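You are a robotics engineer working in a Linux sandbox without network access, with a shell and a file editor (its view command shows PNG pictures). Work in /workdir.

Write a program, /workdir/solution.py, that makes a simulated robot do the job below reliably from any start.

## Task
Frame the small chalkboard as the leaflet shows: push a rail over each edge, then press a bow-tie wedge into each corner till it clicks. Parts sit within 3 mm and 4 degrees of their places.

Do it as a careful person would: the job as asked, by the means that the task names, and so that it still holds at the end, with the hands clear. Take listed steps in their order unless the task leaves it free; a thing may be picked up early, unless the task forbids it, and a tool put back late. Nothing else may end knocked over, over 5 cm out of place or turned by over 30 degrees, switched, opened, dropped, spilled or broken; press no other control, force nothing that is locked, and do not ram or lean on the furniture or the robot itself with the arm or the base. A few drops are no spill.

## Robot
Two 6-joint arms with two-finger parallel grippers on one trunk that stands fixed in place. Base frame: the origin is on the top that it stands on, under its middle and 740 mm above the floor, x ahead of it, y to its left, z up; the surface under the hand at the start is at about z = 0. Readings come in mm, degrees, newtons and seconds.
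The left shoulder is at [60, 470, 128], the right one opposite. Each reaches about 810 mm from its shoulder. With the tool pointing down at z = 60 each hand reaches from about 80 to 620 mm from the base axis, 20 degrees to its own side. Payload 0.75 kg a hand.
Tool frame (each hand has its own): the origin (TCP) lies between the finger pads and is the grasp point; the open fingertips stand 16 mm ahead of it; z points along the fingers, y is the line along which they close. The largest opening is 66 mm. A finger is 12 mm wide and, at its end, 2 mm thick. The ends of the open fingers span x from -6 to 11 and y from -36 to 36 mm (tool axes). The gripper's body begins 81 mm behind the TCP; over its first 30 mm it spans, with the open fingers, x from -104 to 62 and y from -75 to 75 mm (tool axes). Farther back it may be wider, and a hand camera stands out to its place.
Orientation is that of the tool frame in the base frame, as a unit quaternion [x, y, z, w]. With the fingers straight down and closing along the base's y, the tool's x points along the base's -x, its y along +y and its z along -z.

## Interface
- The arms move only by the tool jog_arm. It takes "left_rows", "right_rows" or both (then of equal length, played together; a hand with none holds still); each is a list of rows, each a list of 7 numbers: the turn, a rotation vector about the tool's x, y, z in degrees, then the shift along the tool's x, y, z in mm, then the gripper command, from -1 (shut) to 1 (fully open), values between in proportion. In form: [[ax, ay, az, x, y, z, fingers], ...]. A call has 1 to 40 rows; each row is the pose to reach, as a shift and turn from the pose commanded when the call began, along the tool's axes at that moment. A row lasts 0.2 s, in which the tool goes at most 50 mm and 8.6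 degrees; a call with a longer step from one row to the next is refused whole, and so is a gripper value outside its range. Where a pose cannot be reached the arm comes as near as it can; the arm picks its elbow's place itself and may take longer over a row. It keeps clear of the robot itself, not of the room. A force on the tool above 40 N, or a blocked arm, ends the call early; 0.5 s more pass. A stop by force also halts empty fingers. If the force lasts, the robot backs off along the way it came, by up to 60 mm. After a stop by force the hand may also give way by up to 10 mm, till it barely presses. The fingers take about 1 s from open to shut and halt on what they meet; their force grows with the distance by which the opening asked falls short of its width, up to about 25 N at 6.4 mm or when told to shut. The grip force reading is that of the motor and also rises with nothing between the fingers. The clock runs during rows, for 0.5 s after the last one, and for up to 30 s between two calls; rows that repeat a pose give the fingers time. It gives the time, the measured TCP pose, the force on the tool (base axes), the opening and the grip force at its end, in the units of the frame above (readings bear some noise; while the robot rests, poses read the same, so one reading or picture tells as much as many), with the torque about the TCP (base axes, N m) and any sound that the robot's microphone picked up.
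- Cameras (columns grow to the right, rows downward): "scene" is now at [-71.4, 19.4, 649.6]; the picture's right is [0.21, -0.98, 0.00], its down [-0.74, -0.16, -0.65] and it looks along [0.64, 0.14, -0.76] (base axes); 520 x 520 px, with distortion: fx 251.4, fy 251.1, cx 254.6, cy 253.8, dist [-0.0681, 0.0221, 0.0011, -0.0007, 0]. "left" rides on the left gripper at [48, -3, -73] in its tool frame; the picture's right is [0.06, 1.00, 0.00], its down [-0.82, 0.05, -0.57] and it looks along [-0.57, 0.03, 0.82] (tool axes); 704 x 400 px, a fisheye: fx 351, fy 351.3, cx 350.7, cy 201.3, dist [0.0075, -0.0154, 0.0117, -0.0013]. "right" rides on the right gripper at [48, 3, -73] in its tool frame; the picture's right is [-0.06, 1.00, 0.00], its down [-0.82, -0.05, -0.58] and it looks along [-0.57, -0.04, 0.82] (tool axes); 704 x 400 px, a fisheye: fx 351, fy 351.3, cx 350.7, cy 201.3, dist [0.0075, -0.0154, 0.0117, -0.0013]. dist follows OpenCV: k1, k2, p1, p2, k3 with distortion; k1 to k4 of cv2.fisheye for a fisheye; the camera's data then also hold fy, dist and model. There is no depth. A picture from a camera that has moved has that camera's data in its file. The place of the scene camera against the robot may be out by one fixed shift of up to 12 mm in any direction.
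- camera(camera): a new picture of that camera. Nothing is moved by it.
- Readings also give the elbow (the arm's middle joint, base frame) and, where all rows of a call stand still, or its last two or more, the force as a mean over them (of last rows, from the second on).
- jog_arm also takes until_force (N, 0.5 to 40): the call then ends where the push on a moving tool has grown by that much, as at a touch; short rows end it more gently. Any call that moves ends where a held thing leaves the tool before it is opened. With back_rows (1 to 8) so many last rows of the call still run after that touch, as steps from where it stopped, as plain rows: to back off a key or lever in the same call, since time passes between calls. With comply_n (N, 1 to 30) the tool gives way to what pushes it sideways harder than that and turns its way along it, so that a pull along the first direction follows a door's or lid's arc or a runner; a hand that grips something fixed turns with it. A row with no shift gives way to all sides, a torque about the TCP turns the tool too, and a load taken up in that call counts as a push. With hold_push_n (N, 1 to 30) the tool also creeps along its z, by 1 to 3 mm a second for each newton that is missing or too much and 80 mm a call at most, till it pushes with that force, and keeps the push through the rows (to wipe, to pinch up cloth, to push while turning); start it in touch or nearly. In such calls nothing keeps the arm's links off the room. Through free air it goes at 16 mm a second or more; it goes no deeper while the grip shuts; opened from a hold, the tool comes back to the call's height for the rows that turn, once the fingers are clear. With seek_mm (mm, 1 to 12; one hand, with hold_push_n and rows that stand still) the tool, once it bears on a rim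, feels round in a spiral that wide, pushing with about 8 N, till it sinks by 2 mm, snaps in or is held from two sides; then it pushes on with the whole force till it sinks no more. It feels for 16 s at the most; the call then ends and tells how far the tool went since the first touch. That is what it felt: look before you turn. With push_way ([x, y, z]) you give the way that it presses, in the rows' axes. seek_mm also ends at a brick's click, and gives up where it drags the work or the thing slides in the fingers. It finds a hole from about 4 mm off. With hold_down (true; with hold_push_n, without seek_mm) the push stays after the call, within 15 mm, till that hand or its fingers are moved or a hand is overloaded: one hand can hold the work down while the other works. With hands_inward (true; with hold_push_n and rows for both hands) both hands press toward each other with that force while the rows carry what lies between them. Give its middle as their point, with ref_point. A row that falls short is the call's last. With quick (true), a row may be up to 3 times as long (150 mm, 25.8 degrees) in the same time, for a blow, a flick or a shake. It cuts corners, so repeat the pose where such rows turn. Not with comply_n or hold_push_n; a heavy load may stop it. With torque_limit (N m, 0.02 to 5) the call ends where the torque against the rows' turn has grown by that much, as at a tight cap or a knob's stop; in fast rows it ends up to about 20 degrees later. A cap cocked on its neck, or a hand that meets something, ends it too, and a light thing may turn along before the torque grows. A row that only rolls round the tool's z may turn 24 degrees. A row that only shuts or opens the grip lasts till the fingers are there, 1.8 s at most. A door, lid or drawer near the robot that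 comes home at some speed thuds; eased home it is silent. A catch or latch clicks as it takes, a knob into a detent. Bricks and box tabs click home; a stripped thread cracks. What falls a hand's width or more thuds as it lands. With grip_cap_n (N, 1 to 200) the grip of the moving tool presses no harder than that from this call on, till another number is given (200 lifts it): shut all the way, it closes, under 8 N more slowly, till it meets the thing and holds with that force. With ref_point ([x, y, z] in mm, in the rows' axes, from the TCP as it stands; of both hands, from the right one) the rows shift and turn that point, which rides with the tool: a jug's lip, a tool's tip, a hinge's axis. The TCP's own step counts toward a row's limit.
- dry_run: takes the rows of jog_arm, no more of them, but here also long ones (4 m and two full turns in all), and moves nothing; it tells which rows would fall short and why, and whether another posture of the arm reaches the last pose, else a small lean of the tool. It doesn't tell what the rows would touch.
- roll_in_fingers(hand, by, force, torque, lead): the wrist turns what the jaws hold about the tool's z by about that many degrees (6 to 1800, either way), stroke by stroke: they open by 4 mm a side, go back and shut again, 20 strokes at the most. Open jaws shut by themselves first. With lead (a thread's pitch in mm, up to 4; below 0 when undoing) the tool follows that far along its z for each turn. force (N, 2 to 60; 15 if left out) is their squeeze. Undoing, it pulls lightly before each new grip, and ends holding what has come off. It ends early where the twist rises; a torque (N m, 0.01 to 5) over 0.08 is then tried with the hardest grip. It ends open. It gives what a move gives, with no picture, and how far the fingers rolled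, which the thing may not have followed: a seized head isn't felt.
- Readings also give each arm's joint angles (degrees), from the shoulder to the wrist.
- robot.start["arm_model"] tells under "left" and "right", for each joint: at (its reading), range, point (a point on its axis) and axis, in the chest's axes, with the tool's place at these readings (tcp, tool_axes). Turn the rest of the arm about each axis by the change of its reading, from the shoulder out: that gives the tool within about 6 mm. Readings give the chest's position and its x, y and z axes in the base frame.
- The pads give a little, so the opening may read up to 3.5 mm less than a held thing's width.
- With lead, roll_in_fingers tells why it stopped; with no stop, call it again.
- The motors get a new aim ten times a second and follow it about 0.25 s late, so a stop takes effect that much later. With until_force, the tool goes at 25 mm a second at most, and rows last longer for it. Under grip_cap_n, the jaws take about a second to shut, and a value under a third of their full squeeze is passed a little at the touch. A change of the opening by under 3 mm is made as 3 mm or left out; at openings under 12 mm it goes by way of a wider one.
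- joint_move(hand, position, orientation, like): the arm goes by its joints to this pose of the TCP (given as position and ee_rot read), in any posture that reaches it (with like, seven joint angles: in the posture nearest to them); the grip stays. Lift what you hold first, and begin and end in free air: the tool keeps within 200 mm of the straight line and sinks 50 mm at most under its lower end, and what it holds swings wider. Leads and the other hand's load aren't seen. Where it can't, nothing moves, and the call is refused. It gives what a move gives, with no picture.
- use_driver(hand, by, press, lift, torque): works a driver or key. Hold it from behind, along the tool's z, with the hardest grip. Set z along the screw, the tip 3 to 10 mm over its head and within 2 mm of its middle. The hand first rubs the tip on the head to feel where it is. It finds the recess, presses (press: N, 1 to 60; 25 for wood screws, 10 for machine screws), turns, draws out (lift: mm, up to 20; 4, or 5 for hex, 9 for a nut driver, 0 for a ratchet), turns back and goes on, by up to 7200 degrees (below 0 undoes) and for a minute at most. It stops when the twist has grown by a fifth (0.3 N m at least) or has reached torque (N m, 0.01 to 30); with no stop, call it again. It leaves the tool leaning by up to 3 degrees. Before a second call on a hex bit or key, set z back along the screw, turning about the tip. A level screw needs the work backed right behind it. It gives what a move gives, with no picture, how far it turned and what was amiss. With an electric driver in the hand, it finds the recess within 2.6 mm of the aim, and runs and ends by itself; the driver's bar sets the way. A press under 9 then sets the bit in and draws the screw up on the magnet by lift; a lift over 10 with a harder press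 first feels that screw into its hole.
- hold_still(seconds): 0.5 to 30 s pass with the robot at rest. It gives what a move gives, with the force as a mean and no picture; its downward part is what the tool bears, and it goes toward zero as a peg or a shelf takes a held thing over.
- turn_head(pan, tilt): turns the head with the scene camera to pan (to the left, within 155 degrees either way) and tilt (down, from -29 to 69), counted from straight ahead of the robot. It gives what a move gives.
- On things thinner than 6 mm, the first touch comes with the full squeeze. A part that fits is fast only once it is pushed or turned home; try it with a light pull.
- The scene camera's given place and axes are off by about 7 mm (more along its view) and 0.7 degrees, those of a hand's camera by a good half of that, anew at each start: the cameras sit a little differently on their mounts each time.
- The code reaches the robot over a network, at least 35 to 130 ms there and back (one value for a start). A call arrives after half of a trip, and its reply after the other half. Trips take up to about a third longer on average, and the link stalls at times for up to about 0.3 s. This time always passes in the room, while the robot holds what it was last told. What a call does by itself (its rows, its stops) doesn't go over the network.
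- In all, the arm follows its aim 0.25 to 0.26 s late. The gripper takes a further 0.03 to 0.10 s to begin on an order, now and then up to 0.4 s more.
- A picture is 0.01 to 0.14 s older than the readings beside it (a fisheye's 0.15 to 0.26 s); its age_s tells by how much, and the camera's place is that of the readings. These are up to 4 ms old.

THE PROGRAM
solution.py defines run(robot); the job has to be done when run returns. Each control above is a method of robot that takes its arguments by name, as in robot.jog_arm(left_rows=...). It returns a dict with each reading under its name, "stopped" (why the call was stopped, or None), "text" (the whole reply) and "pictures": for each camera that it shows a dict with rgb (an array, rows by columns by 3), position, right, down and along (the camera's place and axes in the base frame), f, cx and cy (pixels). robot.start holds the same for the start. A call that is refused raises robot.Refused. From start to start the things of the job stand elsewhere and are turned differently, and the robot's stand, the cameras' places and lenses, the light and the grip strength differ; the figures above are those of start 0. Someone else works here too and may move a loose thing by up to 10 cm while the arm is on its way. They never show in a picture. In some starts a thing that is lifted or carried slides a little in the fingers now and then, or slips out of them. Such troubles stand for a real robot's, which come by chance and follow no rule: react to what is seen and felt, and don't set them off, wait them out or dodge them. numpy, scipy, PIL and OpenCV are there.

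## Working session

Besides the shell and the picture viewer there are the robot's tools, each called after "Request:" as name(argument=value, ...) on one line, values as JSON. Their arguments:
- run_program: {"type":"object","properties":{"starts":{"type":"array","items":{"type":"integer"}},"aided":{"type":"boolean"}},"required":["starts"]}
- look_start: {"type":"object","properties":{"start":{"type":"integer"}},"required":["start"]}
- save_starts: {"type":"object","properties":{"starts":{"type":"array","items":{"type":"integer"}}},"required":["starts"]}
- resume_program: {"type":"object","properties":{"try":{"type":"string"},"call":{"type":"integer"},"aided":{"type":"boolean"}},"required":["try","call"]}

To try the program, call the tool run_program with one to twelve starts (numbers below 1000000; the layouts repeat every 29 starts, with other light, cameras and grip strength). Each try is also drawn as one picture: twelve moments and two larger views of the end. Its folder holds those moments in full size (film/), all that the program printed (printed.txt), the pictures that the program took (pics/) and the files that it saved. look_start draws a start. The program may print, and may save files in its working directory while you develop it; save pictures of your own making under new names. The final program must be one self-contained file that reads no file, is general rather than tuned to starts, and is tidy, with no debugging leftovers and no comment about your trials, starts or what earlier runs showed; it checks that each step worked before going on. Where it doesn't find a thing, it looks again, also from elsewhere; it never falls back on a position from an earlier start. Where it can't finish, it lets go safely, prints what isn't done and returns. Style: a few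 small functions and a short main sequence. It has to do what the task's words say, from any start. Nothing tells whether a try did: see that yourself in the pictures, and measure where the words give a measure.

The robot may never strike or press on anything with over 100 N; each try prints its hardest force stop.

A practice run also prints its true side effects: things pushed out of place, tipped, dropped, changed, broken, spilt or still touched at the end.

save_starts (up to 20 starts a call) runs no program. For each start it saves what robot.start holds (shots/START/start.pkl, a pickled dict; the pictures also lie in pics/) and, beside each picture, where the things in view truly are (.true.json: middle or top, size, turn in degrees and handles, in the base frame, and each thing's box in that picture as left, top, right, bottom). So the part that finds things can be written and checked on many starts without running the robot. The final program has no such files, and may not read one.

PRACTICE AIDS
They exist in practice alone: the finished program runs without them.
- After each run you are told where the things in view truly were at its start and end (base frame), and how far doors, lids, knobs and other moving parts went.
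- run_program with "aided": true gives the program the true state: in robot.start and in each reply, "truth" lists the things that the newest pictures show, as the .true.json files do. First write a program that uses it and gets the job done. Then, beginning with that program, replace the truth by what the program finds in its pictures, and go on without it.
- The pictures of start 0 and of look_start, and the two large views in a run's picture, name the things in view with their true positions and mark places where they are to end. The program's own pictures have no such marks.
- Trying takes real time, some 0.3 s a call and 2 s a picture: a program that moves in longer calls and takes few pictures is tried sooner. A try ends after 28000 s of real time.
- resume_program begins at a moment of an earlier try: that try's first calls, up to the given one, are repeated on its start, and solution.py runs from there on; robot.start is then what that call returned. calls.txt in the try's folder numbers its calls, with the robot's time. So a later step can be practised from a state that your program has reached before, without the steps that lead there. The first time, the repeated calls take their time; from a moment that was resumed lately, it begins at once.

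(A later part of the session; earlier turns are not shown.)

```bash
cd /workdir && cat src/e_arm.py src/f_finding.py
```

```text
# ---------------------------------------------------------------- arms

def short_steps(poses):
    """The poses after the first, with more put in where a step is too long for one row."""
    for (p0, R0), (p1, R1) in zip(poses, poses[1:]):
        spin = rotvec(R1 @ R0.T)
        n = int(max(norm(p1 - p0) / 48, norm(spin) / 8.3)) + 1
        yield from ((p0 + (p1 - p0) * k, turn(spin * k) @ R0) for k in np.arange(1, n + 1) / n)


class Arm(Eye):
    """An arm with its camera. Poses are true ones: the readings plus the calibrated errors."""

    def __init__(self, world, name):
        self.world, self.robot, self.name = world, world.robot, name
        self.side = 1 if name == 'left' else -1
        # Errors of the six joints, of the shoulder's place, and of the camera's place and axes.
        self.slot = world.add([2.5] * 6 + [3.0] * 2 + [3.0, 3.0, 7.0] + [0.5] * 3)
        self.grip, self.holding, self.calibrated = 1.0, False, False
        self.read(self.robot.start)
        self.command = self.reading
        picture = Picture(self.robot.start['pictures'][name])
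        p, R = self.reading
        self.mount = np.array([47.6, -2.9 * self.side, -73.1]), R.T @ picture.R

    def read(self, reply):
        self.reply = reply
        self.reading = (np.array(reply[self.name + '_position'], float),
                        Rotation.from_quat(reply[self.name + '_ee_rot']).as_matrix())
        self.q = inverse(self.side, *self.reading)
        self.width = reply[self.name + '_gripper_width']
        self.force = np.array(reply[self.name + '_ft_force'], float)
        self.world.clicks += 'snap' in reply.get('text', '')

    def pose_at(self, q, x=None):
        errors = (self.world.x if x is None else x)[self.slot]
        p, R = forward(self.side, q + errors[:6])
        return p + on_mat(errors[6:]), R

    def pose(self, x=None):
        return self.pose_at(self.q, x)

    def joints(self, p, R):
        """The joint readings at which the tool is truly at this pose."""
        errors = self.world.x[self.slot]
        return inverse(self.side, p - on_mat(errors[6:]), R) - errors[:6]

    def camera_in_hand(self, x=None):
        errors = (self.world.x if x is None else x)[self.slot]
        t, M = self.mount
        return t + M @ errors[8:11], M @ turn(errors[11:])

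    def camera(self, x=None):
        (p, R), (t, M) = self.pose(x), self.camera_in_hand(x)
        return p + R @ t, R @ M

    def picture(self, data=None):
        """A picture from the hand with the fingers masked."""
        picture = Picture(data or self.robot.camera(camera=self.name)['pictures'][self.name])
        picture.p, picture.R = self.camera()
        t, M = self.camera_in_hand()
        for sign in (-1, 1):
            h = self.width / 2
            root = [(x, sign * (h + y), z) for x, y, z in
                    [(18, 27, -30), (22, 60, -42), (10, 150, -50), (-40, 150, -50), (-30, 7, -50), (-20, 9, -70)]]
            picture.hide((np.array(finger_tip(sign, self.width) + root) - t) @ M, 4)
        return picture

    def find_fingers(self, pictures):
        """Calibrates the camera's place on the hand by the open fingertips."""
        world = self.world
        picture = Picture({**pictures[0], 'rgb': np.max([data['rgb'] for data in pictures], 0)})

        def placed(x):
            t, M = self.camera_in_hand(x)
            return [(FINGERS, M.T, M.T @ (x[-3:] - t))]

        x, cov, share, _ = fit(picture, placed, np.append(world.x, np.zeros(3)),
                               block_diag(world.cov, 0.1 * np.eye(3)), 36)
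        if share > 0.4:
            world.x, world.cov = x[:-3], cov[:-3, :-3]
        return share > 0.4

    @staticmethod
    def friction(q):
        """How far each joint rests from its command after rising and after falling angles."""
        lever = (ry(q[1]) @ UPPER_ARM)[0] / FOREARM
        return np.array([[-0.1, -0.7 + 0.7 * lever, -0.48, -0.15, -0.22, -0.18],
                         [0.1, 0.9 + 1.3 * lever, 0.44, 0.15, 0.3, 0.22]])

    def rows(self, poses):
        p0, R0 = self.command
        return [[*rotvec(R0.T @ R).tolist(), *(R0.T @ (p - p0)).tolist(), self.grip] for p, R in poses]

    @property
    def aim(self):
        return inverse(self.side, *self.command)

    def send(self, aims, **options):
        """Commands joint angles as they are; tells whether the arm went through all of them."""
        poses = list(short_steps([self.command] + [forward(self.side, aim) for aim in aims]))
        for k in range(0, len(poses), 40):
            self.read(self.robot.jog_arm(**{self.name + '_rows': self.rows(poses[k:k + 40])}, **options))
            if self.reply['stopped'] or 'out of reach' in self.reply['text']:
                self.command = self.reading
                if 'left the tool' in self.reply['text']:
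                    self.holding = False
                    raise Trouble('a part slipped out of the fingers')
                return False
            self.command = poses[k:k + 40][-1]
        return True

    def path(self, goals, step):
        """Joint readings along straight lines through the goals (p, R)."""
        p0, q0, path = self.pose()[0], self.q, []
        for p, R in goals:
            q1 = self.joints(p, R)
            n = int(max(norm(p - p0) / step, abs(q1 - q0).max() * 5 / step)) + 1
            path += [self.joints(p0 + (p - p0) * k, self.pose_at(q0 + (q1 - q0) * k)[1])
                     for k in np.arange(1, n + 1) / n]
            p0, q0 = p, q1
        return path

    def at_ease(self, q):
        """The command under which the joints stay at q with nothing pulling on them."""
        return q - self.friction(q).mean(0)

    def move(self, *goals, step=25.0, until_force=None):
        """Goes through the goals with each joint's friction allowed for.

        A move in free air ends at ease, and its miss corrects what is taken to be the robot's command."""
        start = last = self.q
        lag, aims = self.q - self.aim, []
        for q in self.path(goals, step):
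            needed = np.where(q > last, *self.friction(q))
            moves = abs(q - last) > 0.05 + 0.1 * abs(needed - lag)
            lag, last = np.where(moves, needed, lag), np.where(moves, q, last)
            aims.append(last - lag)
        if until_force:
            self.send(aims + aims[-1:], until_force=until_force)
        elif self.send(aims + 3 * aims[-1:] + [self.at_ease(last)]):
            self.command = forward(self.side, self.aim + 0.4 * np.clip(self.q - last, -1, 1) * (last != start))

    def reach(self, p, R, within):
        """Goes to a pose in free air, and corrects what it misses by."""
        for _ in range(4):
            self.move((p, R), step=10)
            if norm((self.pose()[0] - p) * [1, 1, 0.4]) < within:
                return
        raise Trouble(f'the {self.name} hand does not get where it is to go')

    def place(self, point, turns=0):
        """Where a point of the hand is, or would be after some turns of the joints."""
        p, R = self.pose_at(self.q + turns)
        return p + R @ point

    def line_up(self, point, target, within):
        """Turns the wrist till bowing the shoulder would take a point of the hand through a target.

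        The joints stick in short moves, so each correction takes a run-up and ends at ease."""
        joints = np.eye(6)[[1, 3, 4]]
        for _ in range(10):
            rates = np.array([self.place(point, 0.1 * joint) - self.place(point) for joint in joints]) / 0.1
            turns = np.linalg.solve(rates.T, target - self.place(point))
            off = (abs(turns) * norm(rates) > within) * [0, 1, 1]
            if not off.any():
                return
            aim = self.aim + 0.7 * (turns * off) @ joints
            self.send([aim + k * off @ joints for k in (-1.3, -1.3, -1.3, -0.5, 0.25, 0.25, 0.25, 0.25, 0, 0)])

    def nudge(self, point, shift):
        """Moves a point of the hand by (x, y, yaw) with the wrist alone, which is finer than the whole arm."""
        def pose(turns=0):
            return np.append(self.place(point, turns)[:2], bearing(self.pose_at(self.q + turns)[1][:, 1]))

        wrist, goal = np.eye(6)[3:], pose() + shift
        rates = np.array([wrap(pose(0.1 * joint) - pose()) for joint in wrist]) / 0.1
        for _ in range(3):
            lead = (self.aim - self.q)[3:]
            turns = np.clip(lead + 0.7 * np.linalg.solve(rates.T, wrap(goal - pose())), -1.5, 1.5) - lead
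            self.send(3 * [self.aim + turns @ wrist])

    def bow(self, step, count):
        """Lowers the hand by the shoulder alone, on a line that friction cannot bend. Yields after each step."""
        shoulder = np.eye(6)[1]
        self.send([self.aim + shoulder * (self.q - self.aim - self.friction(self.q)[0])])
        for _ in range(count):
            yield
            if not self.send(3 * [self.aim + step * shoulder]):
                break
        yield

    def stir(self):
        """Circles the wrist a little, so that what bears on a slope slides down it."""
        self.send([self.aim + min(k, 2, 16 - k) / 4 * np.array([0, 0, 0, 0.9 * np.cos(a), np.sin(a), 0])
                   for k, a in enumerate(np.arange(17) * np.pi / 4)])

    def ease(self):
        self.send(2 * [self.at_ease(self.q)])

    def open_to(self, width):
        self.grip = float(width / 33 - 1)
        self.send(4 * [self.aim])
        self.holding = self.width > width + 5

    def effort(self, p, R):
        """How awkward a pose is: inf out of reach, high near obstacles and near the arm's limits."""
        q = self.joints(p, R)
        if not (q[1] < 67 and 35 < q[2] < 173 and 12 < q[4] < 122 and abs(q[3]) < 85 and abs(q[5]) < 170):
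            return np.inf
        points = np.vstack([HAND_POINTS, self.load.points()]) if self.load else HAND_POINTS
        points = p + points @ R.T
        crowding = np.maximum(0, 18 - self.world.room.clearance(points))
        too_low = np.maximum(0, 36 - points[:len(HAND_POINTS), 2][HAND_POINTS[:, 2] < -50])
        return (crowding**2).sum() / 18 + too_low.sum() + 0.3 * max(0, 55 - q[2])

    def can_reach(self, p, R):
        """Asks the robot whether the arm would stay clear of itself at a pose."""
        rows = self.rows([forward(self.side, q) for q in self.path([(p, R)], 400)])
        return f'row {len(rows)}' not in self.robot.dry_run(**{self.name + '_rows': rows})['text']

    def travel(self, p, R):
        """Goes to a pose in free air, by way of open space where the hand or its load needs room to turn."""
        p0, R0 = self.pose()
        open_space = np.array([250.0, 200.0 * self.side, max(p0[2], p[2])])
        routes = [[(p0 + k * (open_space - p0), R0), (p + j * (open_space - p), R), (p, R)]
                  for k in (0, 0.3, 0.7) for j in (0, 0.3, 0.7)]

        def cost(route):
            poses = [self.pose_at(q) for q in self.path(route, 70)]
            return max(min(self.effort(*pose), 999) for pose in poses) + 0.3 * len(poses)

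        self.move(*min(routes, key=cost))
        if norm(self.pose()[0] - p) > 20:
            raise Trouble(f'the {self.name} arm did not get where it was to go')

    def park(self):
        p, R = self.pose()
        goal = np.array([250.0, 480.0, 290.0] if self.side > 0 else [240.0, -380.0, 260.0])
        if norm(p - goal) > 30:
            drawn_back = p - 0.1 * on_mat(p - SHOULDER * [1, self.side, 1])
            self.move((on_mat(p, max(p[2], 55)), R), (on_mat(drawn_back, max(p[2], 170)), R), (goal, DOWN))


# ---------------------------------------------------------------- finding the parts

def tool_axes(yaw, lean):
    """Fingers down and leaning away from the camera's side, which faces the direction yaw."""
    return rz(yaw) @ ry(-lean) @ DOWN


def view(arm, target, yaw, lean, distance):
    """A picture of a point from some distance, or None if the arm cannot get there."""
    R = tool_axes(yaw, lean)
    p = target - R @ (distance * ry(-22) @ UP + arm.mount[0])
    if arm.effort(p, R) < 10 and arm.can_reach(p, R):
        arm.travel(p, R)
        return arm.picture()


def facing(arm, point):
    return bearing(point[:2] - (SHOULDER * [1, arm.side, 1])[:2])


def calibrate(arm):
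    """Finds the arm's errors from its fingertips and from several views of the board."""
    world, good = arm.world, 0
    arm.open_to(66)
    if not arm.find_fingers([world.robot.start['pictures'][arm.name], arm.picture().data]):
        raise Trouble(f'the {arm.name} camera does not show the fingers')
    if arm is world.left:
        views = [(0, 0, 270), (-50, 0, 230), (-110, 0, 230), (-160, 0, 240), (-60, 15, 230), (50, -10, 230)]
    else:
        ahead = facing(arm, world.board.pose)
        views = [(ahead, 30, 380), (ahead - 28, 25, 330), (ahead + 28, 25, 330), (ahead, 10, 300)]
    for yaw, lean, distance in views:
        picture = view(arm, on_mat(world.board.pose, 10), yaw, lean, distance)
        good += bool(picture and arm.measure(picture, 36 if good < 2 else 16))
    if good < 2:
        raise Trouble(f'the {arm.name} camera does not find the board')
    arm.calibrated = True


def use(arm):
    """Gets an arm ready for work, with the other one out of its way."""
    (arm.world.right if arm is arm.world.left else arm.world.left).park()
    if not arm.calibrated:
        calibrate(arm)
    return arm


def find_board(world):
    world.right.park()
    world.left.park()
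    for pan, tilt in HEAD_VIEWS:
        picture = world.head.picture(pan, tilt)
        score, pose = next(search(picture, BOARD, np.array([330, 150]), 400, cell=3))
        if score > 0.55:
            world.board = Part(world, BOARD, [*pose[:2], wrap(pose[2], 90)])
            world.head.measure(picture, 4)
            world.room = Room(picture, [world.board])
            use(world.left)
            return
    raise Trouble('the board was not found')


def pictures_of_mat(world):
    """Pictures from the head and then, for as long as more are asked for, from the hands."""
    for pan, tilt in HEAD_VIEWS:
        yield world.head.picture(pan, tilt)
    for arm, x, y in [(world.left, 350, 100), (world.left, 450, 400), (world.left, 250, 350), (world.left, 320, 600),
                      (world.left, 170, 100), (world.right, 250, -180), (world.right, 470, -170)]:
        target = np.array([x, y, 0.0])
        yield view(use(arm), target, facing(arm, target), 0, 300)


def survey(world):
    """Finds all the loose parts anew."""
    world.right.park()
    world.left.park()
    earlier = world.loose()
    world.parts = [part for part in world.parts if part not in earlier]
    for k, picture in enumerate(filter(None, pictures_of_mat(world))):
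        for shape, least in (RAIL, 0.55), (WEDGE, 0.15):
            missing = 4 - sum(part.shape is shape for part in world.parts)
            matches = search(picture, shape, np.array([330, 170]), 520, world.parts, cell=3)
            for _, pose in itertools.islice(itertools.takewhile(lambda m: m[0] > least, matches), missing):
                same = [part for part in earlier if part.shape is shape and norm((part.pose - pose)[:2]) < 8]
                if same:
                    world.parts.append(same[0])
                else:
                    Part(world, shape, pose)
        if k == 0:
            world.room = Room(picture, world.parts)
        if len(world.parts) == 9:
            return
    raise Trouble('not all parts were found')


def look(arm, part):
    """Measures a part from close by; tells whether it lies as it was thought to."""
    world, picture, before = arm.world, arm.picture(), part.pose
    if not arm.measure(picture, 10, part):
        spin = 12 if part.shape is RAIL else 90
        score, pose = next(search(picture, part.shape, before, 24, world.others(part),
                                  (before[2] - spin, before[2] + spin + 1), 1.5))
        for along in (0, -10, 10):
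            part.put(shifted(pose, along, 0), 3)
            if score > 0 and arm.measure(picture, 10, part):
                break
        else:
            part.put(before, 3)
            world.rails = {edge: rail for edge, rail in world.rails.items() if rail is not part}
            raise Trouble('a part is not where it was')
    if part is world.stray:
        world.stray = None
    return norm((part.pose - before)[:2]) < 8 and abs(wrap(part.pose[2] - before[2])) < 12
```

```bash
cd /workdir && cat src/g_handling.py src/h_fallen.py
```

```text
# ---------------------------------------------------------------- handling a part

def holds(yaws, height):
    """Tool poses in a part's frame with the fingertips at a height, and how little each is liked."""
    for yaw, lean in itertools.product(yaws, (0, 10, -10, 20, -20, 30, -30)):
        M = tool_axes(yaw, lean)
        pad = UP * (height - 3 * M[2, 2] + 5 * abs(M[2, 0]))
        yield (pad - M @ (TIP - 3 * UP), M), 0.2 * abs(lean)


HOLDS = {RAIL: list(holds((0, 180), 5)), WEDGE: list(holds((90, 270), 4))}
WIDTH = {RAIL: 36, WEDGE: 28}
OPENING = {RAIL: 43, WEDGE: 38}


def tool_pose(pose, hold, z):
    """Where the tool is when it holds a part whose underside is at height z."""
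    return on_mat(pose, z) + rz(pose[2]) @ hold[0], rz(pose[2]) @ hold[1]


def hover(p, R):
    return p + 15 * UP - 35 * R[:, 2], R


class Load:
    """A part between the fingers."""

    def __init__(self, arm, part, axes, origin):
        self.arm, self.part, self.taken_at, self.origin = arm, part, arm.pose(), origin
        self.play, self.rocking = 0.8, 1.0
        p, R = arm.pose()
        self.R, self.t = R.T @ axes, R.T @ (origin - p)

    def height(self):
        p, R = self.arm.pose()
        return (p + R @ self.t)[2]

    def hold(self):
        return -self.R.T @ self.t, self.R.T

    def pose(self):
        p, R = self.arm.pose()
        return np.append((p + R @ self.t)[:2], bearing((R @ self.R)[:, 0]))

    def points(self):
        return self.part.shape.points[::12] @ self.R.T + self.t

    def slid(self, x):
        return turn(x[3:]) @ self.R, TIP + turn(x[3:]) @ (self.t - TIP) + x[:3]

    def seen(self, x=np.zeros(6)):
        (R, t), (eye, M) = self.slid(x), self.arm.camera_in_hand()
        return self.part.shape, M.T @ R, M.T @ (t - eye)

    def measure(self, picture):
        """Finds how the part sits now: square between the fingers, where it can slide downward and rock."""
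        middle, gripped = self.part.shape.middle, self.R[:, abs(self.R[1]).argmax()]
        centre = (self.t + self.R @ middle) * [1, 0, 1]
        self.R = turn(np.degrees(np.cross(gripped, [0, np.sign(gripped[1]), 0]))) @ self.R
        self.t = centre - self.R @ middle
        down = self.arm.pose()[1][2]
        leeway = block_diag(np.diag([self.play, 0.25, self.play])**2 + np.outer(down, down) / self.play,
                            np.diag([0.3, self.rocking, 0.3])**2)
        x, _, share, _ = fit(picture, lambda x: [self.seen(x)], np.zeros(6), leeway, 16)
        if share < 0.25:
            raise Trouble('a part slipped in the fingers')
        self.play, self.rocking = 0.2 if share > 0.7 else 0.8, 1.0
        self.R, self.t = self.slid(x)
        if (self.points() - TIP)[:, 2].min() > -3.5:
            raise Trouble('a part has slid to the fingertips')


def strain(arm, p, R, opening, near):
    """How awkward it is to bring the opened fingers down to a pose between the parts near it."""
    cost = arm.effort(p, R)
    if cost == np.inf:
        return cost
    fingers = p + np.array([(x, sign * (opening / 2 + y), z) for x in (-4, 12) for sign in (-1, 1)
                            for y, z in ((2, 17), (5, 10), (10, 0))]) @ R.T
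    return max(cost, arm.effort(*hover(p, R))) + sum(4 * max(0, 3 - other.distance(fingers).min()) for other in near)


def strains(arm, part, pose, z):
    """For each hold, how awkward it is with the part at this pose."""
    near = [other for other in arm.world.loose() if other is not part and other.distance(on_mat(pose)) < 50]
    return np.array([strain(arm, *tool_pose(pose, hold, z), OPENING[part.shape], near)
                     for hold, _ in HOLDS[part.shape]])


def ways(arm, part, goals, z):
    """(cost, arm, hold, goal) of each way to take a part to one of the goals at height z."""
    taking = strains(arm, part, part.pose, 0)
    return [(cost + dislike, arm, hold, goal) for goal in goals if taking.min() < np.inf
            for cost, (hold, dislike) in zip(taking + strains(arm, part, goal, z), HOLDS[part.shape])]


def free_spots(world, part):
    """Poses on the mat, clear of the frame and of all else, those between the two arms first."""
    places = grid_around((230, 20), 480, 32).reshape(-1, 2)
    for place in sorted(places[places[:, 0] > 100], key=lambda place: norm(place - [210, 0])):
        for yaw in range(0, 360, 45 if part.shape is RAIL else 30):
            pose = np.append(place, yaw)
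            points = part.points(pose)[::6] * [1, 1, 0] + 8 * UP
            if (not covered(points, BOARD, world.board.pose, 72).any() and world.room.clearance(points).min() > 30
                    and all(other.distance(points).min() > 25 for other in world.others(part))):
                yield pose


def detours(world, part, goals, z):
    """Ways to a free spot from which the left hand can take a part on to the goals."""
    left, found = world.left, []
    later = np.array([dislike for _, dislike in HOLDS[part.shape]])
    later = later + np.min([strains(left, part, goal, z) for goal in goals] or [0], 0)
    for spot in itertools.islice(free_spots(world, part), 150):
        onward = min(later + strains(left, part, spot, 0))
        if onward < min(later) + 8:
            found += [(cost + onward + 12, *way) for arm in (left, world.right)
                      for cost, *way in ways(arm, part, [spot], 0)]
        if found and min(way[0] for way in found) < min(later) + 16:
            break
    return found


def easiest(options, part, z):
    """The arm, hold and goal of the cheapest way that keeps the robot clear of itself."""
    for cost, arm, hold, goal in sorted(options, key=lambda way: way[0])[:60]:
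        if (cost < 150 and use(arm).can_reach(*tool_pose(part.pose, hold, 0))
                and arm.can_reach(*tool_pose(goal, hold, z))):
            return arm, hold, goal
    raise Trouble('a part is out of reach')


def best_hold(arm, shape, pose, offset):
    """The least awkward hold, moved by an offset, on a part that stays where it is."""
    options = [((t + offset, M), dislike) for (t, M), dislike in HOLDS[shape]]
    for hold, _ in sorted(options, key=lambda o: strain(arm, *tool_pose(pose, o[0], 0), 0, []) + o[1]):
        if arm.effort(*tool_pose(pose, hold, 0)) < 150 and arm.can_reach(*tool_pose(pose, hold, 0)):
            return hold
    raise Trouble('the frame is out of reach')


def go_over(arm, part, hold):
    """Brings the open hand over a part; tells whether that lies as it was thought to."""
    use(arm).travel(*hover(*tool_pose(part.pose, hold, 0)))
    arm.open_to(OPENING[part.shape])
    return look(arm, part)


def grasp(arm, p, R, width):
    arm.reach(p + 20 * UP, R, within=1.8)
    for _ in range(3):
        arm.move((p, R), step=5, until_force=18)
        if arm.reply['stopped'] or arm.pose()[0][2] < p[2] + 1.5:
            break
    if norm(arm.pose()[0] - p) > 4:
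        raise Trouble('the fingers met something beside a part')
    arm.ease()
    arm.open_to(0)
    if abs(arm.width - width + 1) > 3:
        raise Trouble('the fingers missed a part')


def take(arm, part, axes, origin):
    """Lifts the part that the fingers have closed on. It counts as astray till it is seen to lie well again."""
    arm.load, arm.world.stray = Load(arm, part, axes, origin), part
    arm.world.parts = arm.world.others(part)
    lift(arm)


def lift(arm):
    p, R = arm.pose()
    arm.move((p + 15 * UP, R), hover(p, R), step=10)


def carry(arm, goal, z):
    """Brings what the hand holds over a goal and sees how it sits in the fingers."""
    arm.travel(*hover(*tool_pose(goal, arm.load.hold(), z)))
    picture = arm.picture()
    arm.load.measure(picture)
    return picture


def release(arm, z=0.0):
    """Opens the fingers and takes the hand up."""
    part = arm.load.part
    part.put(arm.load.pose(), 1.5)
    arm.open_to(arm.width + 6)
    part.z, arm.load = z, None
    arm.world.allow_shift(0.7)
    lift(arm)


def set_down(arm, p, R):
    arm.reach(p + 27 * UP, R, within=2)
    arm.move((p - UP, R), step=5, until_force=18)
    if arm.pose()[0][2] > p[2] + 5:
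        raise Trouble('something is in the way of a part')
    release(arm)


def fetch(world, part, goals, z, arms):
    """Picks a part up for one of the goals, first moving it to a free spot if need be.

    Gives the arm and the goal. Without goals the part is only moved out of the way."""
    for _ in range(8):
        options = [way for arm in arms for way in ways(arm, part, goals, z)]
        if min([way[0] for way in options] + [99]) > 14:
            options += detours(world, part, goals, z)
        arm, hold, goal = easiest(options, part, z)
        if not go_over(arm, part, hold):
            continue
        grasp(arm, *tool_pose(part.pose, hold, 0), WIDTH[part.shape])
        take(arm, part, rz(part.pose[2]), on_mat(part.pose))
        arm.load.measure(arm.picture())
        if any(goal is final for final in goals):
            return arm, goal
        carry(arm, goal, 0)
        set_down(arm, *tool_pose(goal, arm.load.hold(), 0))
        look(arm, part)
        if not goals:
            return None
    raise Trouble('a part could not be picked up')


# ---------------------------------------------------------------- parts that have fallen

def cover(shape, R, t, grid, views):
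    """How much of its own colour, less all else, a shape with its middle at t covers in some views of the mat."""
    corners, cell, total = (shape.pieces - shape.middle) @ R.T + t, grid[0, 1, 0] - grid[0, 0, 0], 0
    for eye, colour in views:
        shadows = (eye + (corners - eye) * eye[2] / (eye[2] - corners[..., 2:]))[..., :2]
        mask = np.zeros(colour.shape, np.uint8)
        for shadow in np.int32((shadows - grid[0, 0]) * 16 / cell):
            cv2.fillConvexPoly(mask, cv2.convexHull(shadow), 1, shift=4)
        total += cv2.mean(colour, mask)[0] * cv2.countNonZero(mask) * cell**2
    return total / len(views)


def match_freely(shape, pictures, centre):
    """The axes and middle of a shape that may lie any way up near centre, or None."""
    size, rng = norm(shape.pieces).max(), np.random.default_rng(0)
    grid = grid_around(centre, 110, 2)
    blobs = {z: np.mean([cv2.blur(np.nan_to_num(picture.from_above(shape.material, grid, z)), (7, 7))
                         for picture in pictures], 0) for z in (8, 16, 24, 32)}
    z = max(blobs, key=lambda z: blobs[z].max())
    t = on_mat(grid.reshape(-1, 2)[blobs[z].argmax()], z)
    grid = grid_around(t, 2 * size + 25, 0.4 + size / 100)
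    views = [(picture.p, np.nan_to_num(picture.from_above(shape.material, grid, 0) - 0.5)) for picture in pictures]
    rests = [np.eye(3), rx(90), ry(90)] if shape is WEDGE else [np.eye(3)]
    guesses = [(0, rz(yaw) @ rest, t) for rest in rests for yaw in range(0, 180 if shape is WEDGE else 360, 30)]
    for keep, steps, spread in (6, 120, 1), (3, 300, 0.5), (1, 600, 0.2):
        for k, (best, R, t) in enumerate(guesses):
            for _ in range(steps):
                step = spread * rng.standard_cauchy(6).clip(-6, 6) * (rng.random(6) < 0.4)
                guess = R @ turn(step[:3] * [6, 100 / size, 100 / size]), t + R @ (step[3:] * [size / 10, 1.5, 1.5])
                score = cover(shape, *guess, grid, views)
                if score > best and guess[1][2] < 45:
                    best, (R, t) = score, guess
            guesses[k] = best, R, t
        guesses = sorted(guesses, key=lambda guess: -guess[0])[:keep]
    score, R, t = guesses[0]
    return (R, t) if score > 0.2 * cv2.contourArea(np.float32(shape.footprint)) else None


def stud_seen(pictures, t, normal):
    """Above zero if the wedge's face with this normal is seen to bear the brass stud, below zero if not."""
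    votes = 0
    for picture in pictures:
        if normal @ (picture.p - t) > 0.3 * norm(picture.p - t):
            spot = t + 7 * normal + (np.dstack([grid_around((0, 0), 3, 0.5), np.zeros((13, 13))])) @ picture.R.T
            wood = np.nan_to_num(sample(picture.maps['wood'], picture.pixels((spot - picture.p) @ picture.R)))
            votes += 1 if wood.mean() > 0.05 else -1
    return votes


def locate(arm, part):
    """Looks from three sides for a part that has fallen near its last place; gives its axes and origin, or None."""
    world, target, pictures = arm.world, on_mat(part.pose, 15), []
    arm.open_to(66)
    for side in (0, 100, -100, 50, -50, 150, -150):
        picture = view(arm, target, facing(arm, target) + side, 8, 210 if part.shape is WEDGE else 280)
        if picture:
            arm.measure(picture, 16)
            picture.p, picture.R = arm.camera()
            for other in world.parts:
                if other.shape is part.shape:
                    picture.hide((other.points() - picture.p) @ picture.R, 2)
            pictures.append(picture)
        if len(pictures) == 3:
            break
    found = len(pictures) > 1 and match_freely(part.shape, pictures, target)
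    if found:
        R, t = found
        if part.shape is WEDGE and stud_seen(pictures, t, -R[:, 2]) > stud_seen(pictures, t, R[:, 2]):
            R = R @ rx(180)
        return R, t - R @ part.shape.middle


def grips(shape, R, origin):
    """Tool poses and widths for taking a part by its middle, however it lies."""
    widths = {1: 36, 2: 22} if shape is RAIL else {0: 28, 1: 13}
    for (axis, width), sign, lean in itertools.product(widths.items(), (1, -1), (0, 16, -16, 32, -32)):
        across = sign * R[:, axis]
        if abs(across[2]) < 0.65:
            M = rz(bearing(across) - 90) @ rx(np.degrees(np.arcsin(across[2]))) @ tool_axes(0, lean)
            yield origin + R @ shape.middle - M @ (TIP - 2.5 * UP), M, width


def lay_flat(arm, part, axes, origin):
    """Takes a part that lies askew to a free spot, and rights it as far as the wrist can."""
    world, options = arm.world, []
    spots = list(itertools.islice(free_spots(world, part), 48))
    tilts = [about(angle) for about in (rx, ry) for angle in range(-180, 180, 5)]
    for p, R, width in grips(part.shape, axes, origin):
        taking = strain(arm, p, R, width + 9, world.parts)
        tilt = max((tilt for tilt in tilts if (tilt @ axes.T @ R)[2, 2] < -0.82), key=lambda tilt: tilt[2, 2])
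        lowest = (part.shape.points @ tilt.T)[:, 2].min()
        hold = tilt @ axes.T @ (p - origin) - lowest * UP, tilt @ axes.T @ R
        left_over = np.degrees(np.arccos(tilt[2, 2]))
        for spot in spots if taking < np.inf else []:
            put = tool_pose(spot, hold, 0)
            radial = abs(np.sin(np.radians(bearing(put[1][:, 1]) - facing(arm, spot))))
            cost = taking + arm.effort(*put) + 0.5 * left_over + 0.1 * (width < 20) * 30 + 5 * radial * (left_over > 45)
            options.append((cost, p, R, width, put))
    for cost, p, R, width, put in sorted(options, key=lambda option: option[0])[:40]:
        if cost < 150 and arm.can_reach(p, R) and arm.can_reach(*put):
            arm.travel(*hover(p, R))
            arm.open_to(width + 11)
            grasp(arm, p, R, width)
            take(arm, part, axes, origin)
            arm.travel(*hover(*put))
            return set_down(arm, *put)
    raise Trouble('a fallen part is out of reach')


def recover(world):
    """Finds the part that is astray and lays it flat on the mat, unless it sits in a socket."""
    part = world.stray
    world.wedges = {corner: wedge for corner, wedge in world.wedges.items() if wedge is not part}
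    for _ in range(6):
        world.parts = world.others(part)
        world.allow_shift(2)
        arm = use(world.left if norm(part.pose[:2] - SHOULDER[:2]) < 640 else world.right)
        found = locate(arm, part)
        if not found:
            world.stray = None
            return
        axes, origin = found
        pose, upright = np.append(origin[:2], bearing(axes[:, 0])), axes[2, 2] > 0.975
        sockets = [c for c in world.rails if len(world.rails) == 4 and norm((pose - world.socket(c))[:2]) < 3.5]
        if upright and (origin[2] < 3.5 or sockets and origin[2] < RAIL_TOP - 2):
            part.put(pose, 3)
            part.z, world.stray = SOCKET_FLOOR * bool(sockets), None
            world.wedges.update({corner: part for corner in sockets})
            return
        lay_flat(arm, part, axes, origin)
    raise Trouble('a fallen part could not be laid flat')
```

```bash
cd /workdir && cat src/i_job.py src/j_main.py; cat dev/hooks.py; cat dev/sub.py
```

```text
# ---------------------------------------------------------------- the job

EDGES = (270, 0, 90, 180)
HEAD_VIEWS = [(0, 55), (25, 55), (-25, 55), (0, 42)]
STANDOFF = 14
OVER_BOARD = 7.5
RAIL_TOP, SOCKET_FLOOR, WEDGE_TOP, CHAMFER = 22, 13, 27, 1.4


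def steer(world, rail, along, goal):
    """Grips a rail above the board's level, that far from its middle, and slides it to the pose goal()."""
    arm = use(world.left)
    hold = best_hold(arm, RAIL, rail.pose, [along, 0, OVER_BOARD])
    rail.put(rail.pose, 1.5)
    go_over(arm, rail, hold)
    grasp(arm, *tool_pose(rail.pose, hold, 0), WIDTH[RAIL])
    load = Load(arm, rail, rz(rail.pose[2]), on_mat(rail.pose))
    for _ in range(6):
        world.allow_shift(0.4)
        rail.put(load.pose(), 0.7)
        arm.measure(arm.picture(), 6, rail)
        load = Load(arm, rail, rz(rail.pose[2]), on_mat(rail.pose))
        if misfit(rail, goal()) < 0.7:
            break
        if misfit(rail, goal()) < 4.5:
            arm.nudge(load.t, wrap(goal() - rail.pose))
            continue
        arm.move(tool_pose(shifted(goal(), 0, -2), load.hold(), -0.5), step=2, until_force=20)
        # Gripping anew takes the arm's weight off the rail.
        arm.ease()
        arm.open_to(OPENING[RAIL])
        arm.open_to(0)
    rail.put(load.pose(), 0.7)
    world.allow_shift(0.5)
    arm.ease()
    arm.open_to(OPENING[RAIL])
    lift(arm)
    look(arm, rail)


def misfit(rail, goal):
    """About how far the ends of a rail are from where they belong."""
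    return norm(relative(rail.pose, goal) * [1, 1, 1.6])


def lay_rail(world, edge):
    """Lays a rail before an edge of the board, unless one is there already."""
    survey(world)
    place = world.home(edge, STANDOFF)
    for rail in world.loose(RAIL):
        if misfit(rail, world.home(edge, STANDOFF / 2)) < STANDOFF:
            return rail
    in_the_way = [part for part in world.loose() if covered(part.points(), RAIL, place, 18).any()]
    rail = min(world.loose(RAIL), key=lambda part: (part not in in_the_way, part.pose[1]))
    for part in in_the_way:
        if part is not rail:
            fetch(world, part, [], 0, [])
    arm, _ = fetch(world, rail, [place], 0, [world.left, world.right])
    world.allow_shift(1)
    arm.measure(carry(arm, place, 0), 10)
    set_down(arm, *tool_pose(world.home(edge, STANDOFF), arm.load.hold(), 0))
    look(arm, rail)
    return rail


def fit_rail(world, edge):
    if edge not in world.rails:
        world.rails[edge] = lay_rail(world, edge)
    steer(world, world.rails[edge], 0, lambda: world.home(edge))
    if misfit(world.rails[edge], world.home(edge)) > 3:
        raise Trouble('a rail did not go over its edge')


def trued(world, corner):
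    """The poses in which the two rails of a corner would meet. A rail that has a wedge can only pivot."""
    nominal = shifted(world.home(corner), 90, 2)
    offs = np.array([relative(pocket, nominal)[:2] for pocket in world.pockets(corner)])
    wedged = [(corner + side) % 360 in world.wedges for side in (-90, 90)]
    target = [offs[k, k] if wedged[k] else min(offs[:, k], key=abs) for k in (0, 1)]
    (_, y), (x, _) = target - offs
    one, other = world.meeting(corner)
    moved = rz(nominal[2]) @ [*target, 0]
    return (shifted(one.pose, 0, y / 2, np.degrees(y / 180)) if wedged[0] else world.home(corner) + moved,
            shifted(other.pose, 0, -x / 2, np.degrees(x / 180)) if wedged[1] else world.home(corner + 90) + moved)


def mismatch(world, corner):
    """How badly the two halves of a socket fit each other; a wedge draws in up to about 1."""
    gap, step, _ = relative(*world.pockets(corner))
    return max(abs(gap) / 3.5, abs(step) / 2)


def close_corner(world, corner):
    """Looks at a socket from close by, and moves its rails till the halves meet."""
    arm, rails = use(world.left), world.meeting(corner)
    for _ in range(4):
        socket = world.socket(corner)
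        arm.travel(*hover(*tool_pose(socket, best_hold(arm, WEDGE, socket, RAIL_TOP * UP), 0)))
        arm.open_to(OPENING[WEDGE])
        seen = arm.measure_socket(arm.picture(), corner)
        world.centre_board()
        if seen and mismatch(world, corner) < 0.85:
            return
        if seen:
            k = np.argmax([misfit(rail, goal) for rail, goal in zip(rails, trued(world, corner))])
            steer(world, rails[k], -58 if k else 58, lambda: trued(world, corner)[k])
        else:
            for rail in rails:
                go_over(arm, rail, best_hold(arm, RAIL, rail.pose, OVER_BOARD * UP))


def sink(arm, point, target, depth):
    """Lowers a point of the hand gently through a target in a socket; tells how far below that it got."""
    def below():
        return target[2] - arm.place(point)[2]

    arm.line_up(point, target, 0.35)
    for _ in arm.bow(0.2, 30):
        if below() < -6.5:
            arm.line_up(point, target, 0.45)
        for _ in range(2):
            if arm.force[2] > 5 and -2.5 < below() < depth:
                arm.stir()
        if below() > depth or arm.force[2] > 10:
            break
    arm.ease()
    return below()


def insert(arm, corner, goal):
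    """Sets the wedge in the hand into a socket."""
    world, load = arm.world, arm.load
    for aim in [(0, 0), (0, 0), (0, 0), (0, 0.5), (0, -0.5), (0.5, 0), (-0.5, 0)]:
        if not arm.measure_socket(carry(arm, goal, RAIL_TOP), corner) or mismatch(world, corner) > 1.2:
            raise Trouble('the rails do not meet in a corner')
        socket = world.socket(corner)
        goal = shifted(socket, *aim, 180 * (abs(wrap(goal[2] - socket[2])) > 90))
        arm.reach(*tool_pose(goal, load.hold(), RAIL_TOP + 10), within=3)
        if sink(arm, load.t, on_mat(goal, RAIL_TOP - CHAMFER), 1.3) > 0.8:
            return release(arm, SOCKET_FLOOR)
        load.rocking = 4
        lift(arm)
    raise Trouble('a wedge does not go into its socket')


def press(world, wedge):
    """Presses a wedge down with a fingertip on each half, harder and harder till it clicks."""
    arm = use(world.left)
    hold = best_hold(arm, WEDGE, wedge.pose, wedge.z * UP)
    go_over(arm, wedge, hold)
    R, top = tool_pose(wedge.pose, hold, 0)[1], on_mat(wedge.pose, WEDGE_TOP)
    lowest = TIP - [np.clip(30 * R[2, 0], -5, 5), 0, 0]
    arm.open_to(13)
    arm.reach(top + 9 * UP - R @ lowest, R, within=3)
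    arm.line_up(lowest, top, 0.8)
    for _ in arm.bow(0.3, 30):
        if world.clicks >= len(world.wedges):
            break
    arm.ease()
    lift(arm)
    world.allow_shift(1)
    wedge.put(wedge.pose, 1)
    if world.clicks < len(world.wedges):
        world.stray = wedge
        raise Trouble('a wedge did not click')


def fit_wedge(world, corner):
    if corner not in world.wedges:
        for edge in set(EDGES) - set(world.rails):
            fit_rail(world, edge)
        close_corner(world, corner)
        survey(world)
        socket = world.socket(corner)
        wedge = min(world.loose(WEDGE), key=lambda part: norm(part.pose[:2] - [330, 330]))
        arm, goal = fetch(world, wedge, [socket, socket + [0, 0, 180]], RAIL_TOP - 6, [world.left])
        insert(arm, corner, goal)
        world.wedges[corner] = wedge
    press(world, world.wedges[corner])


def let_go(arm):
    """Puts back what the hand still holds and takes the hand away."""
    if arm.load:
        with contextlib.suppress(Trouble):
            if arm.holding:
                lift(arm)
                p, R = arm.load.taken_at
                p = p + (arm.load.origin - R @ arm.load.t - p) * UP
                arm.travel(*hover(p, R))
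                set_down(arm, p, R)
    if arm.load:
        arm.load.part.put(arm.load.pose(), 5)
        arm.load = None
    if arm.width < 40:
        arm.open_to(arm.width + 5)
    arm.park()


def attempt(world, step, *arguments):
    """Does a step; after trouble it lets go, finds what went astray and begins the step again."""
    for tries_left in range(7, -1, -1):
        try:
            if world.stray:
                recover(world)
            return step(world, *arguments)
        except Trouble:
            let_go(world.right)
            let_go(world.left)
            if not tries_left:
                raise


def run(robot):
    world = World(robot)
    steps = [('find the board', find_board)]
    steps += [(f'push on rail {k + 1}', fit_rail, edge) for k, edge in enumerate(EDGES)]
    steps += [(f'press in wedge {k + 1}', fit_wedge, corner) for k, corner in enumerate(EDGES)]
    try:
        while steps:
            attempt(world, *steps[0][1:])
            steps.pop(0)
        world.left.park()
        print('The chalkboard is framed.')
    except (Trouble, robot.Refused) as trouble:
        print(f'Gave up: {trouble}. Not done: ' + ', '.join(step[0] for step in steps))

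import pickle, time
np.set_printoptions(precision=2,suppress=True,linewidth=200)
LOG=[];MOV=[];TAG=[''];DEPTH=[0];OUT=open('trace.txt','w');WORLD=[None];NCALL=[0]
def note(*a):
    print(f'{NCALL[0]:3d}','  '*DEPTH[0],*a,file=OUT,flush=True)
_fit=fit
def fit(*a):
    global LAST
    LAST=_fit(*a); return LAST
_picture=Arm.picture
def picture(self,data=None):
    P=_picture(self,data); d=dict(P.data); d['png']=cv2.imencode('.jpg',d.pop('rgb')[...,::-1],[1,97])[1]
    W=self.world; nm={BOARD:'B',RAIL:'R',WEDGE:'W'}
    LOG.append(dict(arm=self.name,data=d,reply={k:v for k,v in self.reply.items() if k not in('pictures','truth','arm_model')},x=W.x.copy(),cov=np.float32(W.cov),cam=(P.p,P.R),tag=TAG[0],call=NCALL[0],
        parts=[(nm[p.shape],p.slot,p.z) for p in W.parts],load=self.load and (nm[self.load.part.shape],self.load.R,self.load.t),after=[])); return P
Arm.picture=picture
def fmt(v):
    if isinstance(v,Part): return {BOARD:'B',RAIL:'R',WEDGE:'W'}[v.shape]+str(v.pose)
    if isinstance(v,Arm): return v.name
    if callable(v): return ''
    if isinstance(v,(World,Picture,Head,Load)): return ''
    if isinstance(v,tuple) and len(v)==2 and np.shape(v[1])==(3,3):
        M=v[1]@DOWN; return f'{v[0]}y{bearing(M[:,0]):.0f}l{np.degrees(np.arcsin(M[2,0])):.0f}s{np.degrees(np.arcsin(M[2,1])):.0f}'
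    if np.shape(v) == (3,3) if isinstance(v,np.ndarray) else False:
        M=v@DOWN; return f'y{bearing(M[:,0]):.0f}l{np.degrees(np.arcsin(M[2,0])):.0f}s{np.degrees(np.arcsin(M[2,1])):.0f}'
    if isinstance(v,(list,tuple)): return '('+' '.join(map(fmt,v[:4]))+')' if len(v)<9 else f'<{len(v)}>'
    if isinstance(v,float): return f'{v:.2f}'
    return str(v)
def traced(name):
    f=globals().get(name)
    if f is None: return
    def g(*a,**k):
        note(name,*map(fmt,a)); DEPTH[0]+=1; old=TAG[0]; TAG[0]=name; t=time.process_time()
        try: r=f(*a,**k)
        except Exception as e:
            note('!!',name,repr(e)); raise
        finally: DEPTH[0]-=1; TAG[0]=old
        if name=='locate': note(' ->',r and (r[0].round(2).tolist(),r[1]),'%.1fs'%(time.process_time()-t))
        if name in('easiest','look','detours','sink'): note(' ->',fmt(r),'%.1fs'%(time.process_time()-t))
        if name=='survey': note(' ->',*map(fmt,a[0].parts),'%.1fs'%(time.process_time()-t))
        return r
    globals()[name]=g
for n in 'calibrate survey look detours easiest grasp carry release set_down fetch steer fit_rail lay_rail fit_wedge insert sink press let_go recover locate lay_flat close_corner'.split(): traced(n)
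_measure=Eye.measure
def measure(self,picture,reach,part=None):
    r=_measure(self,picture,reach,part); W=self.world; parts=[part or W.board]+W.frame()
    if TAG[0] not in('insert','close_corner') or not r: note('measure',r,np.array(LAST[2:]),fmt(parts[0]),'jit %.2f %.2f'%(norm(LAST[0][-6:-3]),norm(LAST[0][-3:])),*([W.x[self.slot][:8]] if TAG[0]=='calibrate' else []),
       *([relative(W.rails[e].pose,W.home(e)) for e in W.rails] if TAG[0] in('steer','close_corners','insert') or part in W.rails.values() else []))
    if LOG and isinstance(self,Arm):
        LOG[-1]['x1']=LAST[0].copy(); LOG[-1]['parts1']=[({BOARD:'B',RAIL:'R',WEDGE:'W'}[p.shape],p.slot,p.z) for p in dict.fromkeys(parts+W.parts)]
    return r
_ms=Eye.measure_socket
def ms(self,picture,corner):
    r=_ms(self,picture,corner); W=self.world; note('   gaps',*[relative(*W.pockets(c)) for c in EDGES],'share %.2f'%LAST[2]); LOG[-1]['x1']=np.append(W.x,np.zeros(6)); return r
Eye.measure_socket=ms
_move=Arm.move
def move(self,*goals,**k):
    q0=self.q; c0=inverse(self.side,*self.command); _move(self,*goals,**k); r=not self.reply['stopped']; p,R=self.pose()
    MOV.append(dict(arm=self.name,q0=q0,c0=c0,goals=[self.joints(*g) for g in goals],q=self.q,cmd=inverse(self.side,*self.command),tag=TAG[0],load=bool(self.load),call=NCALL[0],ok=r,F=self.force))
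    if TAG[0] in('grasp','steer','set_down','insert','sink','press','fit_wedge') or not r: note('. move',r,'z %.1f'%goals[-1][0][2],'miss',p-goals[-1][0],rotvec(R@goals[-1][1].T),'F',self.force)
    return r
Arm.move=move
_lu=Arm.line_up; _bow=Arm.bow; AIMED=[None]
def lateral(self):
    point,target=AIMED[0]; pl=lambda q:(lambda p,R:p+R@point)(*self.pose_at(q)); a=pl(self.q); d=pl(self.q+.1*np.eye(6)[1])-a
    return '[%.1f %.1f %.1f]'%(*(a+d*(target[2]-a[2])/d[2]-target)[:2],a[2])
def lu(self,point,target,within):
    AIMED[0]=point,target; n=NCALL[0]; _lu(self,point,target,within)
    if NCALL[0]>n or within<.4: note('. lined up',NCALL[0]-n,lateral(self))
def bow(self,*a):
    out=BOWED; out.clear()
    try:
        for _ in _bow(self,*a): out.append('%s F%.0f'%(lateral(self),self.force[2])); yield
    finally: note('. bow',*out[-12:],'n',len(out))
_stir=Arm.stir; BOWED=[]
def stir_(self): _stir(self); BOWED.append('s%s F%.0f'%(lateral(self),self.force[2]))
_ot=Arm.open_to
def ot(self,w):
    _ot(self,w)
    if TAG[0]=='close_corner' and w<12: note('. open',w,self.width,self.reply['left_finger_force'],self.place(TIP))
_nudge=Arm.nudge
def nudge(self,point,shift):
    a=self.place(point); R=self.pose()[1]; _nudge(self,point,shift); note('. nudge',shift,'got',self.place(point)-a,'%.2f'%rotvec(self.pose()[1]@R.T)[2],'lead',(self.aim-self.q)[3:],'F',self.force)
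Arm.nudge=nudge; Arm.line_up=lu; Arm.bow=bow; Arm.stir=stir_; Arm.open_to=ot
Eye.measure=measure
_lm=Load.measure
def lm(self,picture):
    try: return _lm(self,picture)
    finally:
        note('load',np.array(LAST[2:]),LAST[0],'w',self.arm.width); LOG[-1]['load1']=(LOG[-1]['load'][0],self.R,self.t)
Load.measure=lm
def extra(r): return [l for l in r['text'].split('\n') if l and not l.startswith(('left_','right_','chest','head','time_s','left joints','right joints','stops so'))]
class Spy:
    def __init__(s,r): s._r=r; s.start=r.start; s.Refused=r.Refused
    def __getattr__(s,n):
        def g(*a,**k):
            NCALL[0]+=1; r=getattr(s._r,n)(*a,**k)
            if n in('jog_arm','hold_still','joint_move'):
                e=[l[:60] for l in extra(r) if not l.startswith(('stopped','mean','the force'))]
                if e or r['stopped']: note('  #',(r['stopped'] or '')[:90],e)
            return r
        return g
def truth(robot,names=('rail','board','wedge')):
    r=robot.camera(camera='scene')
    note('truth',[(t['name'][-4:],*map(int,t['centre']),int(t['yaw']),t['tilt']) for t in r.get('truth',[]) if t['name'].endswith(names)])
def snapshot(world,name):
    W=world; keep=W.robot; objs=[W,W.left,W.right]
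    for o in objs: o.robot=None
    for A in objs[1:]: A.reply={k:v for k,v in A.reply.items() if k not in('pictures','truth','arm_model')}
    def enc(o):
        if isinstance(o,Shape): return ('shape',{BOARD:'BOARD',RAIL:'RAIL',WEDGE:'WEDGE'}[o])
        if isinstance(o,type) and o.__name__ in('World','Arm','Head','Part','Room','Load'): return ('shape',o.__name__)
    class P(pickle.Pickler):
        def persistent_id(s,o): return enc(o)
    import io,zlib
    free=W.room.free; W.room.free=np.int8(np.clip(free,-100,100).round()); grid=W.room.grid; W.room.grid=grid[:1,:1]
    b=io.BytesIO(); P(b,2).dump((W,NCALL[0])); open(name+'.snap','wb').write(zlib.compress(b.getvalue())); W.room.free=free; W.room.grid=grid
    for o in objs: o.robot=keep
    note('SNAP',name)
def unsnap(robot):
    import io,zlib,base64
    class U(pickle.Unpickler):
        def persistent_load(s,k): return globals()[k[1]]
    W,NCALL[0]=U(io.BytesIO(zlib.decompress(base64.b64decode(SNAP)))).load(); W.room.free=np.float32(W.room.free)
    for o in (W,W.left,W.right): o.robot=robot
    if not W.right.calibrated: robot.start['pictures']=robot._r.camera(camera='right')['pictures']
    for k,v in dict(stray=None,clicks=0).items(): W.__dict__.setdefault(k,v)
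    for A in (W.left,W.right): A.__dict__.setdefault('holding',False)
    return W
_attempt=attempt
def attempt(world,step,*a):
    if step is not find_board: world.step=(step.__name__,*a); snapshot(world,str(NCALL[0]))
    return _attempt(world,step,*a)
def go_on(robot):
    world=unsnap(robot); steps=[(f,e) for f in('fit_rail','fit_wedge') for e in EDGES]
    for f,e in steps[steps.index(world.step):]: attempt(world,globals()[f],e)
    world.left.park(); print('The chalkboard is framed.')
_run=globals().get('run')
def run(robot):
    try: (globals().get('main') or _run)(Spy(robot))
    finally: pickle.dump(LOG,open('log.pkl','wb')); pickle.dump(MOV,open('mov.pkl','wb')); print('cpu',time.process_time(),'calls',NCALL[0],'pics',len(LOG))
def sub(f,a,b,n=1):
    f='/workdir/'+f; s=open(f).read(); assert s.count(a)==n,(f,a,s.count(a)); open(f,'w').write(s.replace(a,b))
def block(f,first,last,new):
    """replace from 'first' up to (not including) 'last'"""
    f='/workdir/'+f; s=open(f).read(); assert s.count(first)==1,(f,first,s.count(first)); i=s.index(first); j=s.index(last,i+1) if last else len(s); open(f,'w').write(s[:i]+new+s[j:])
```

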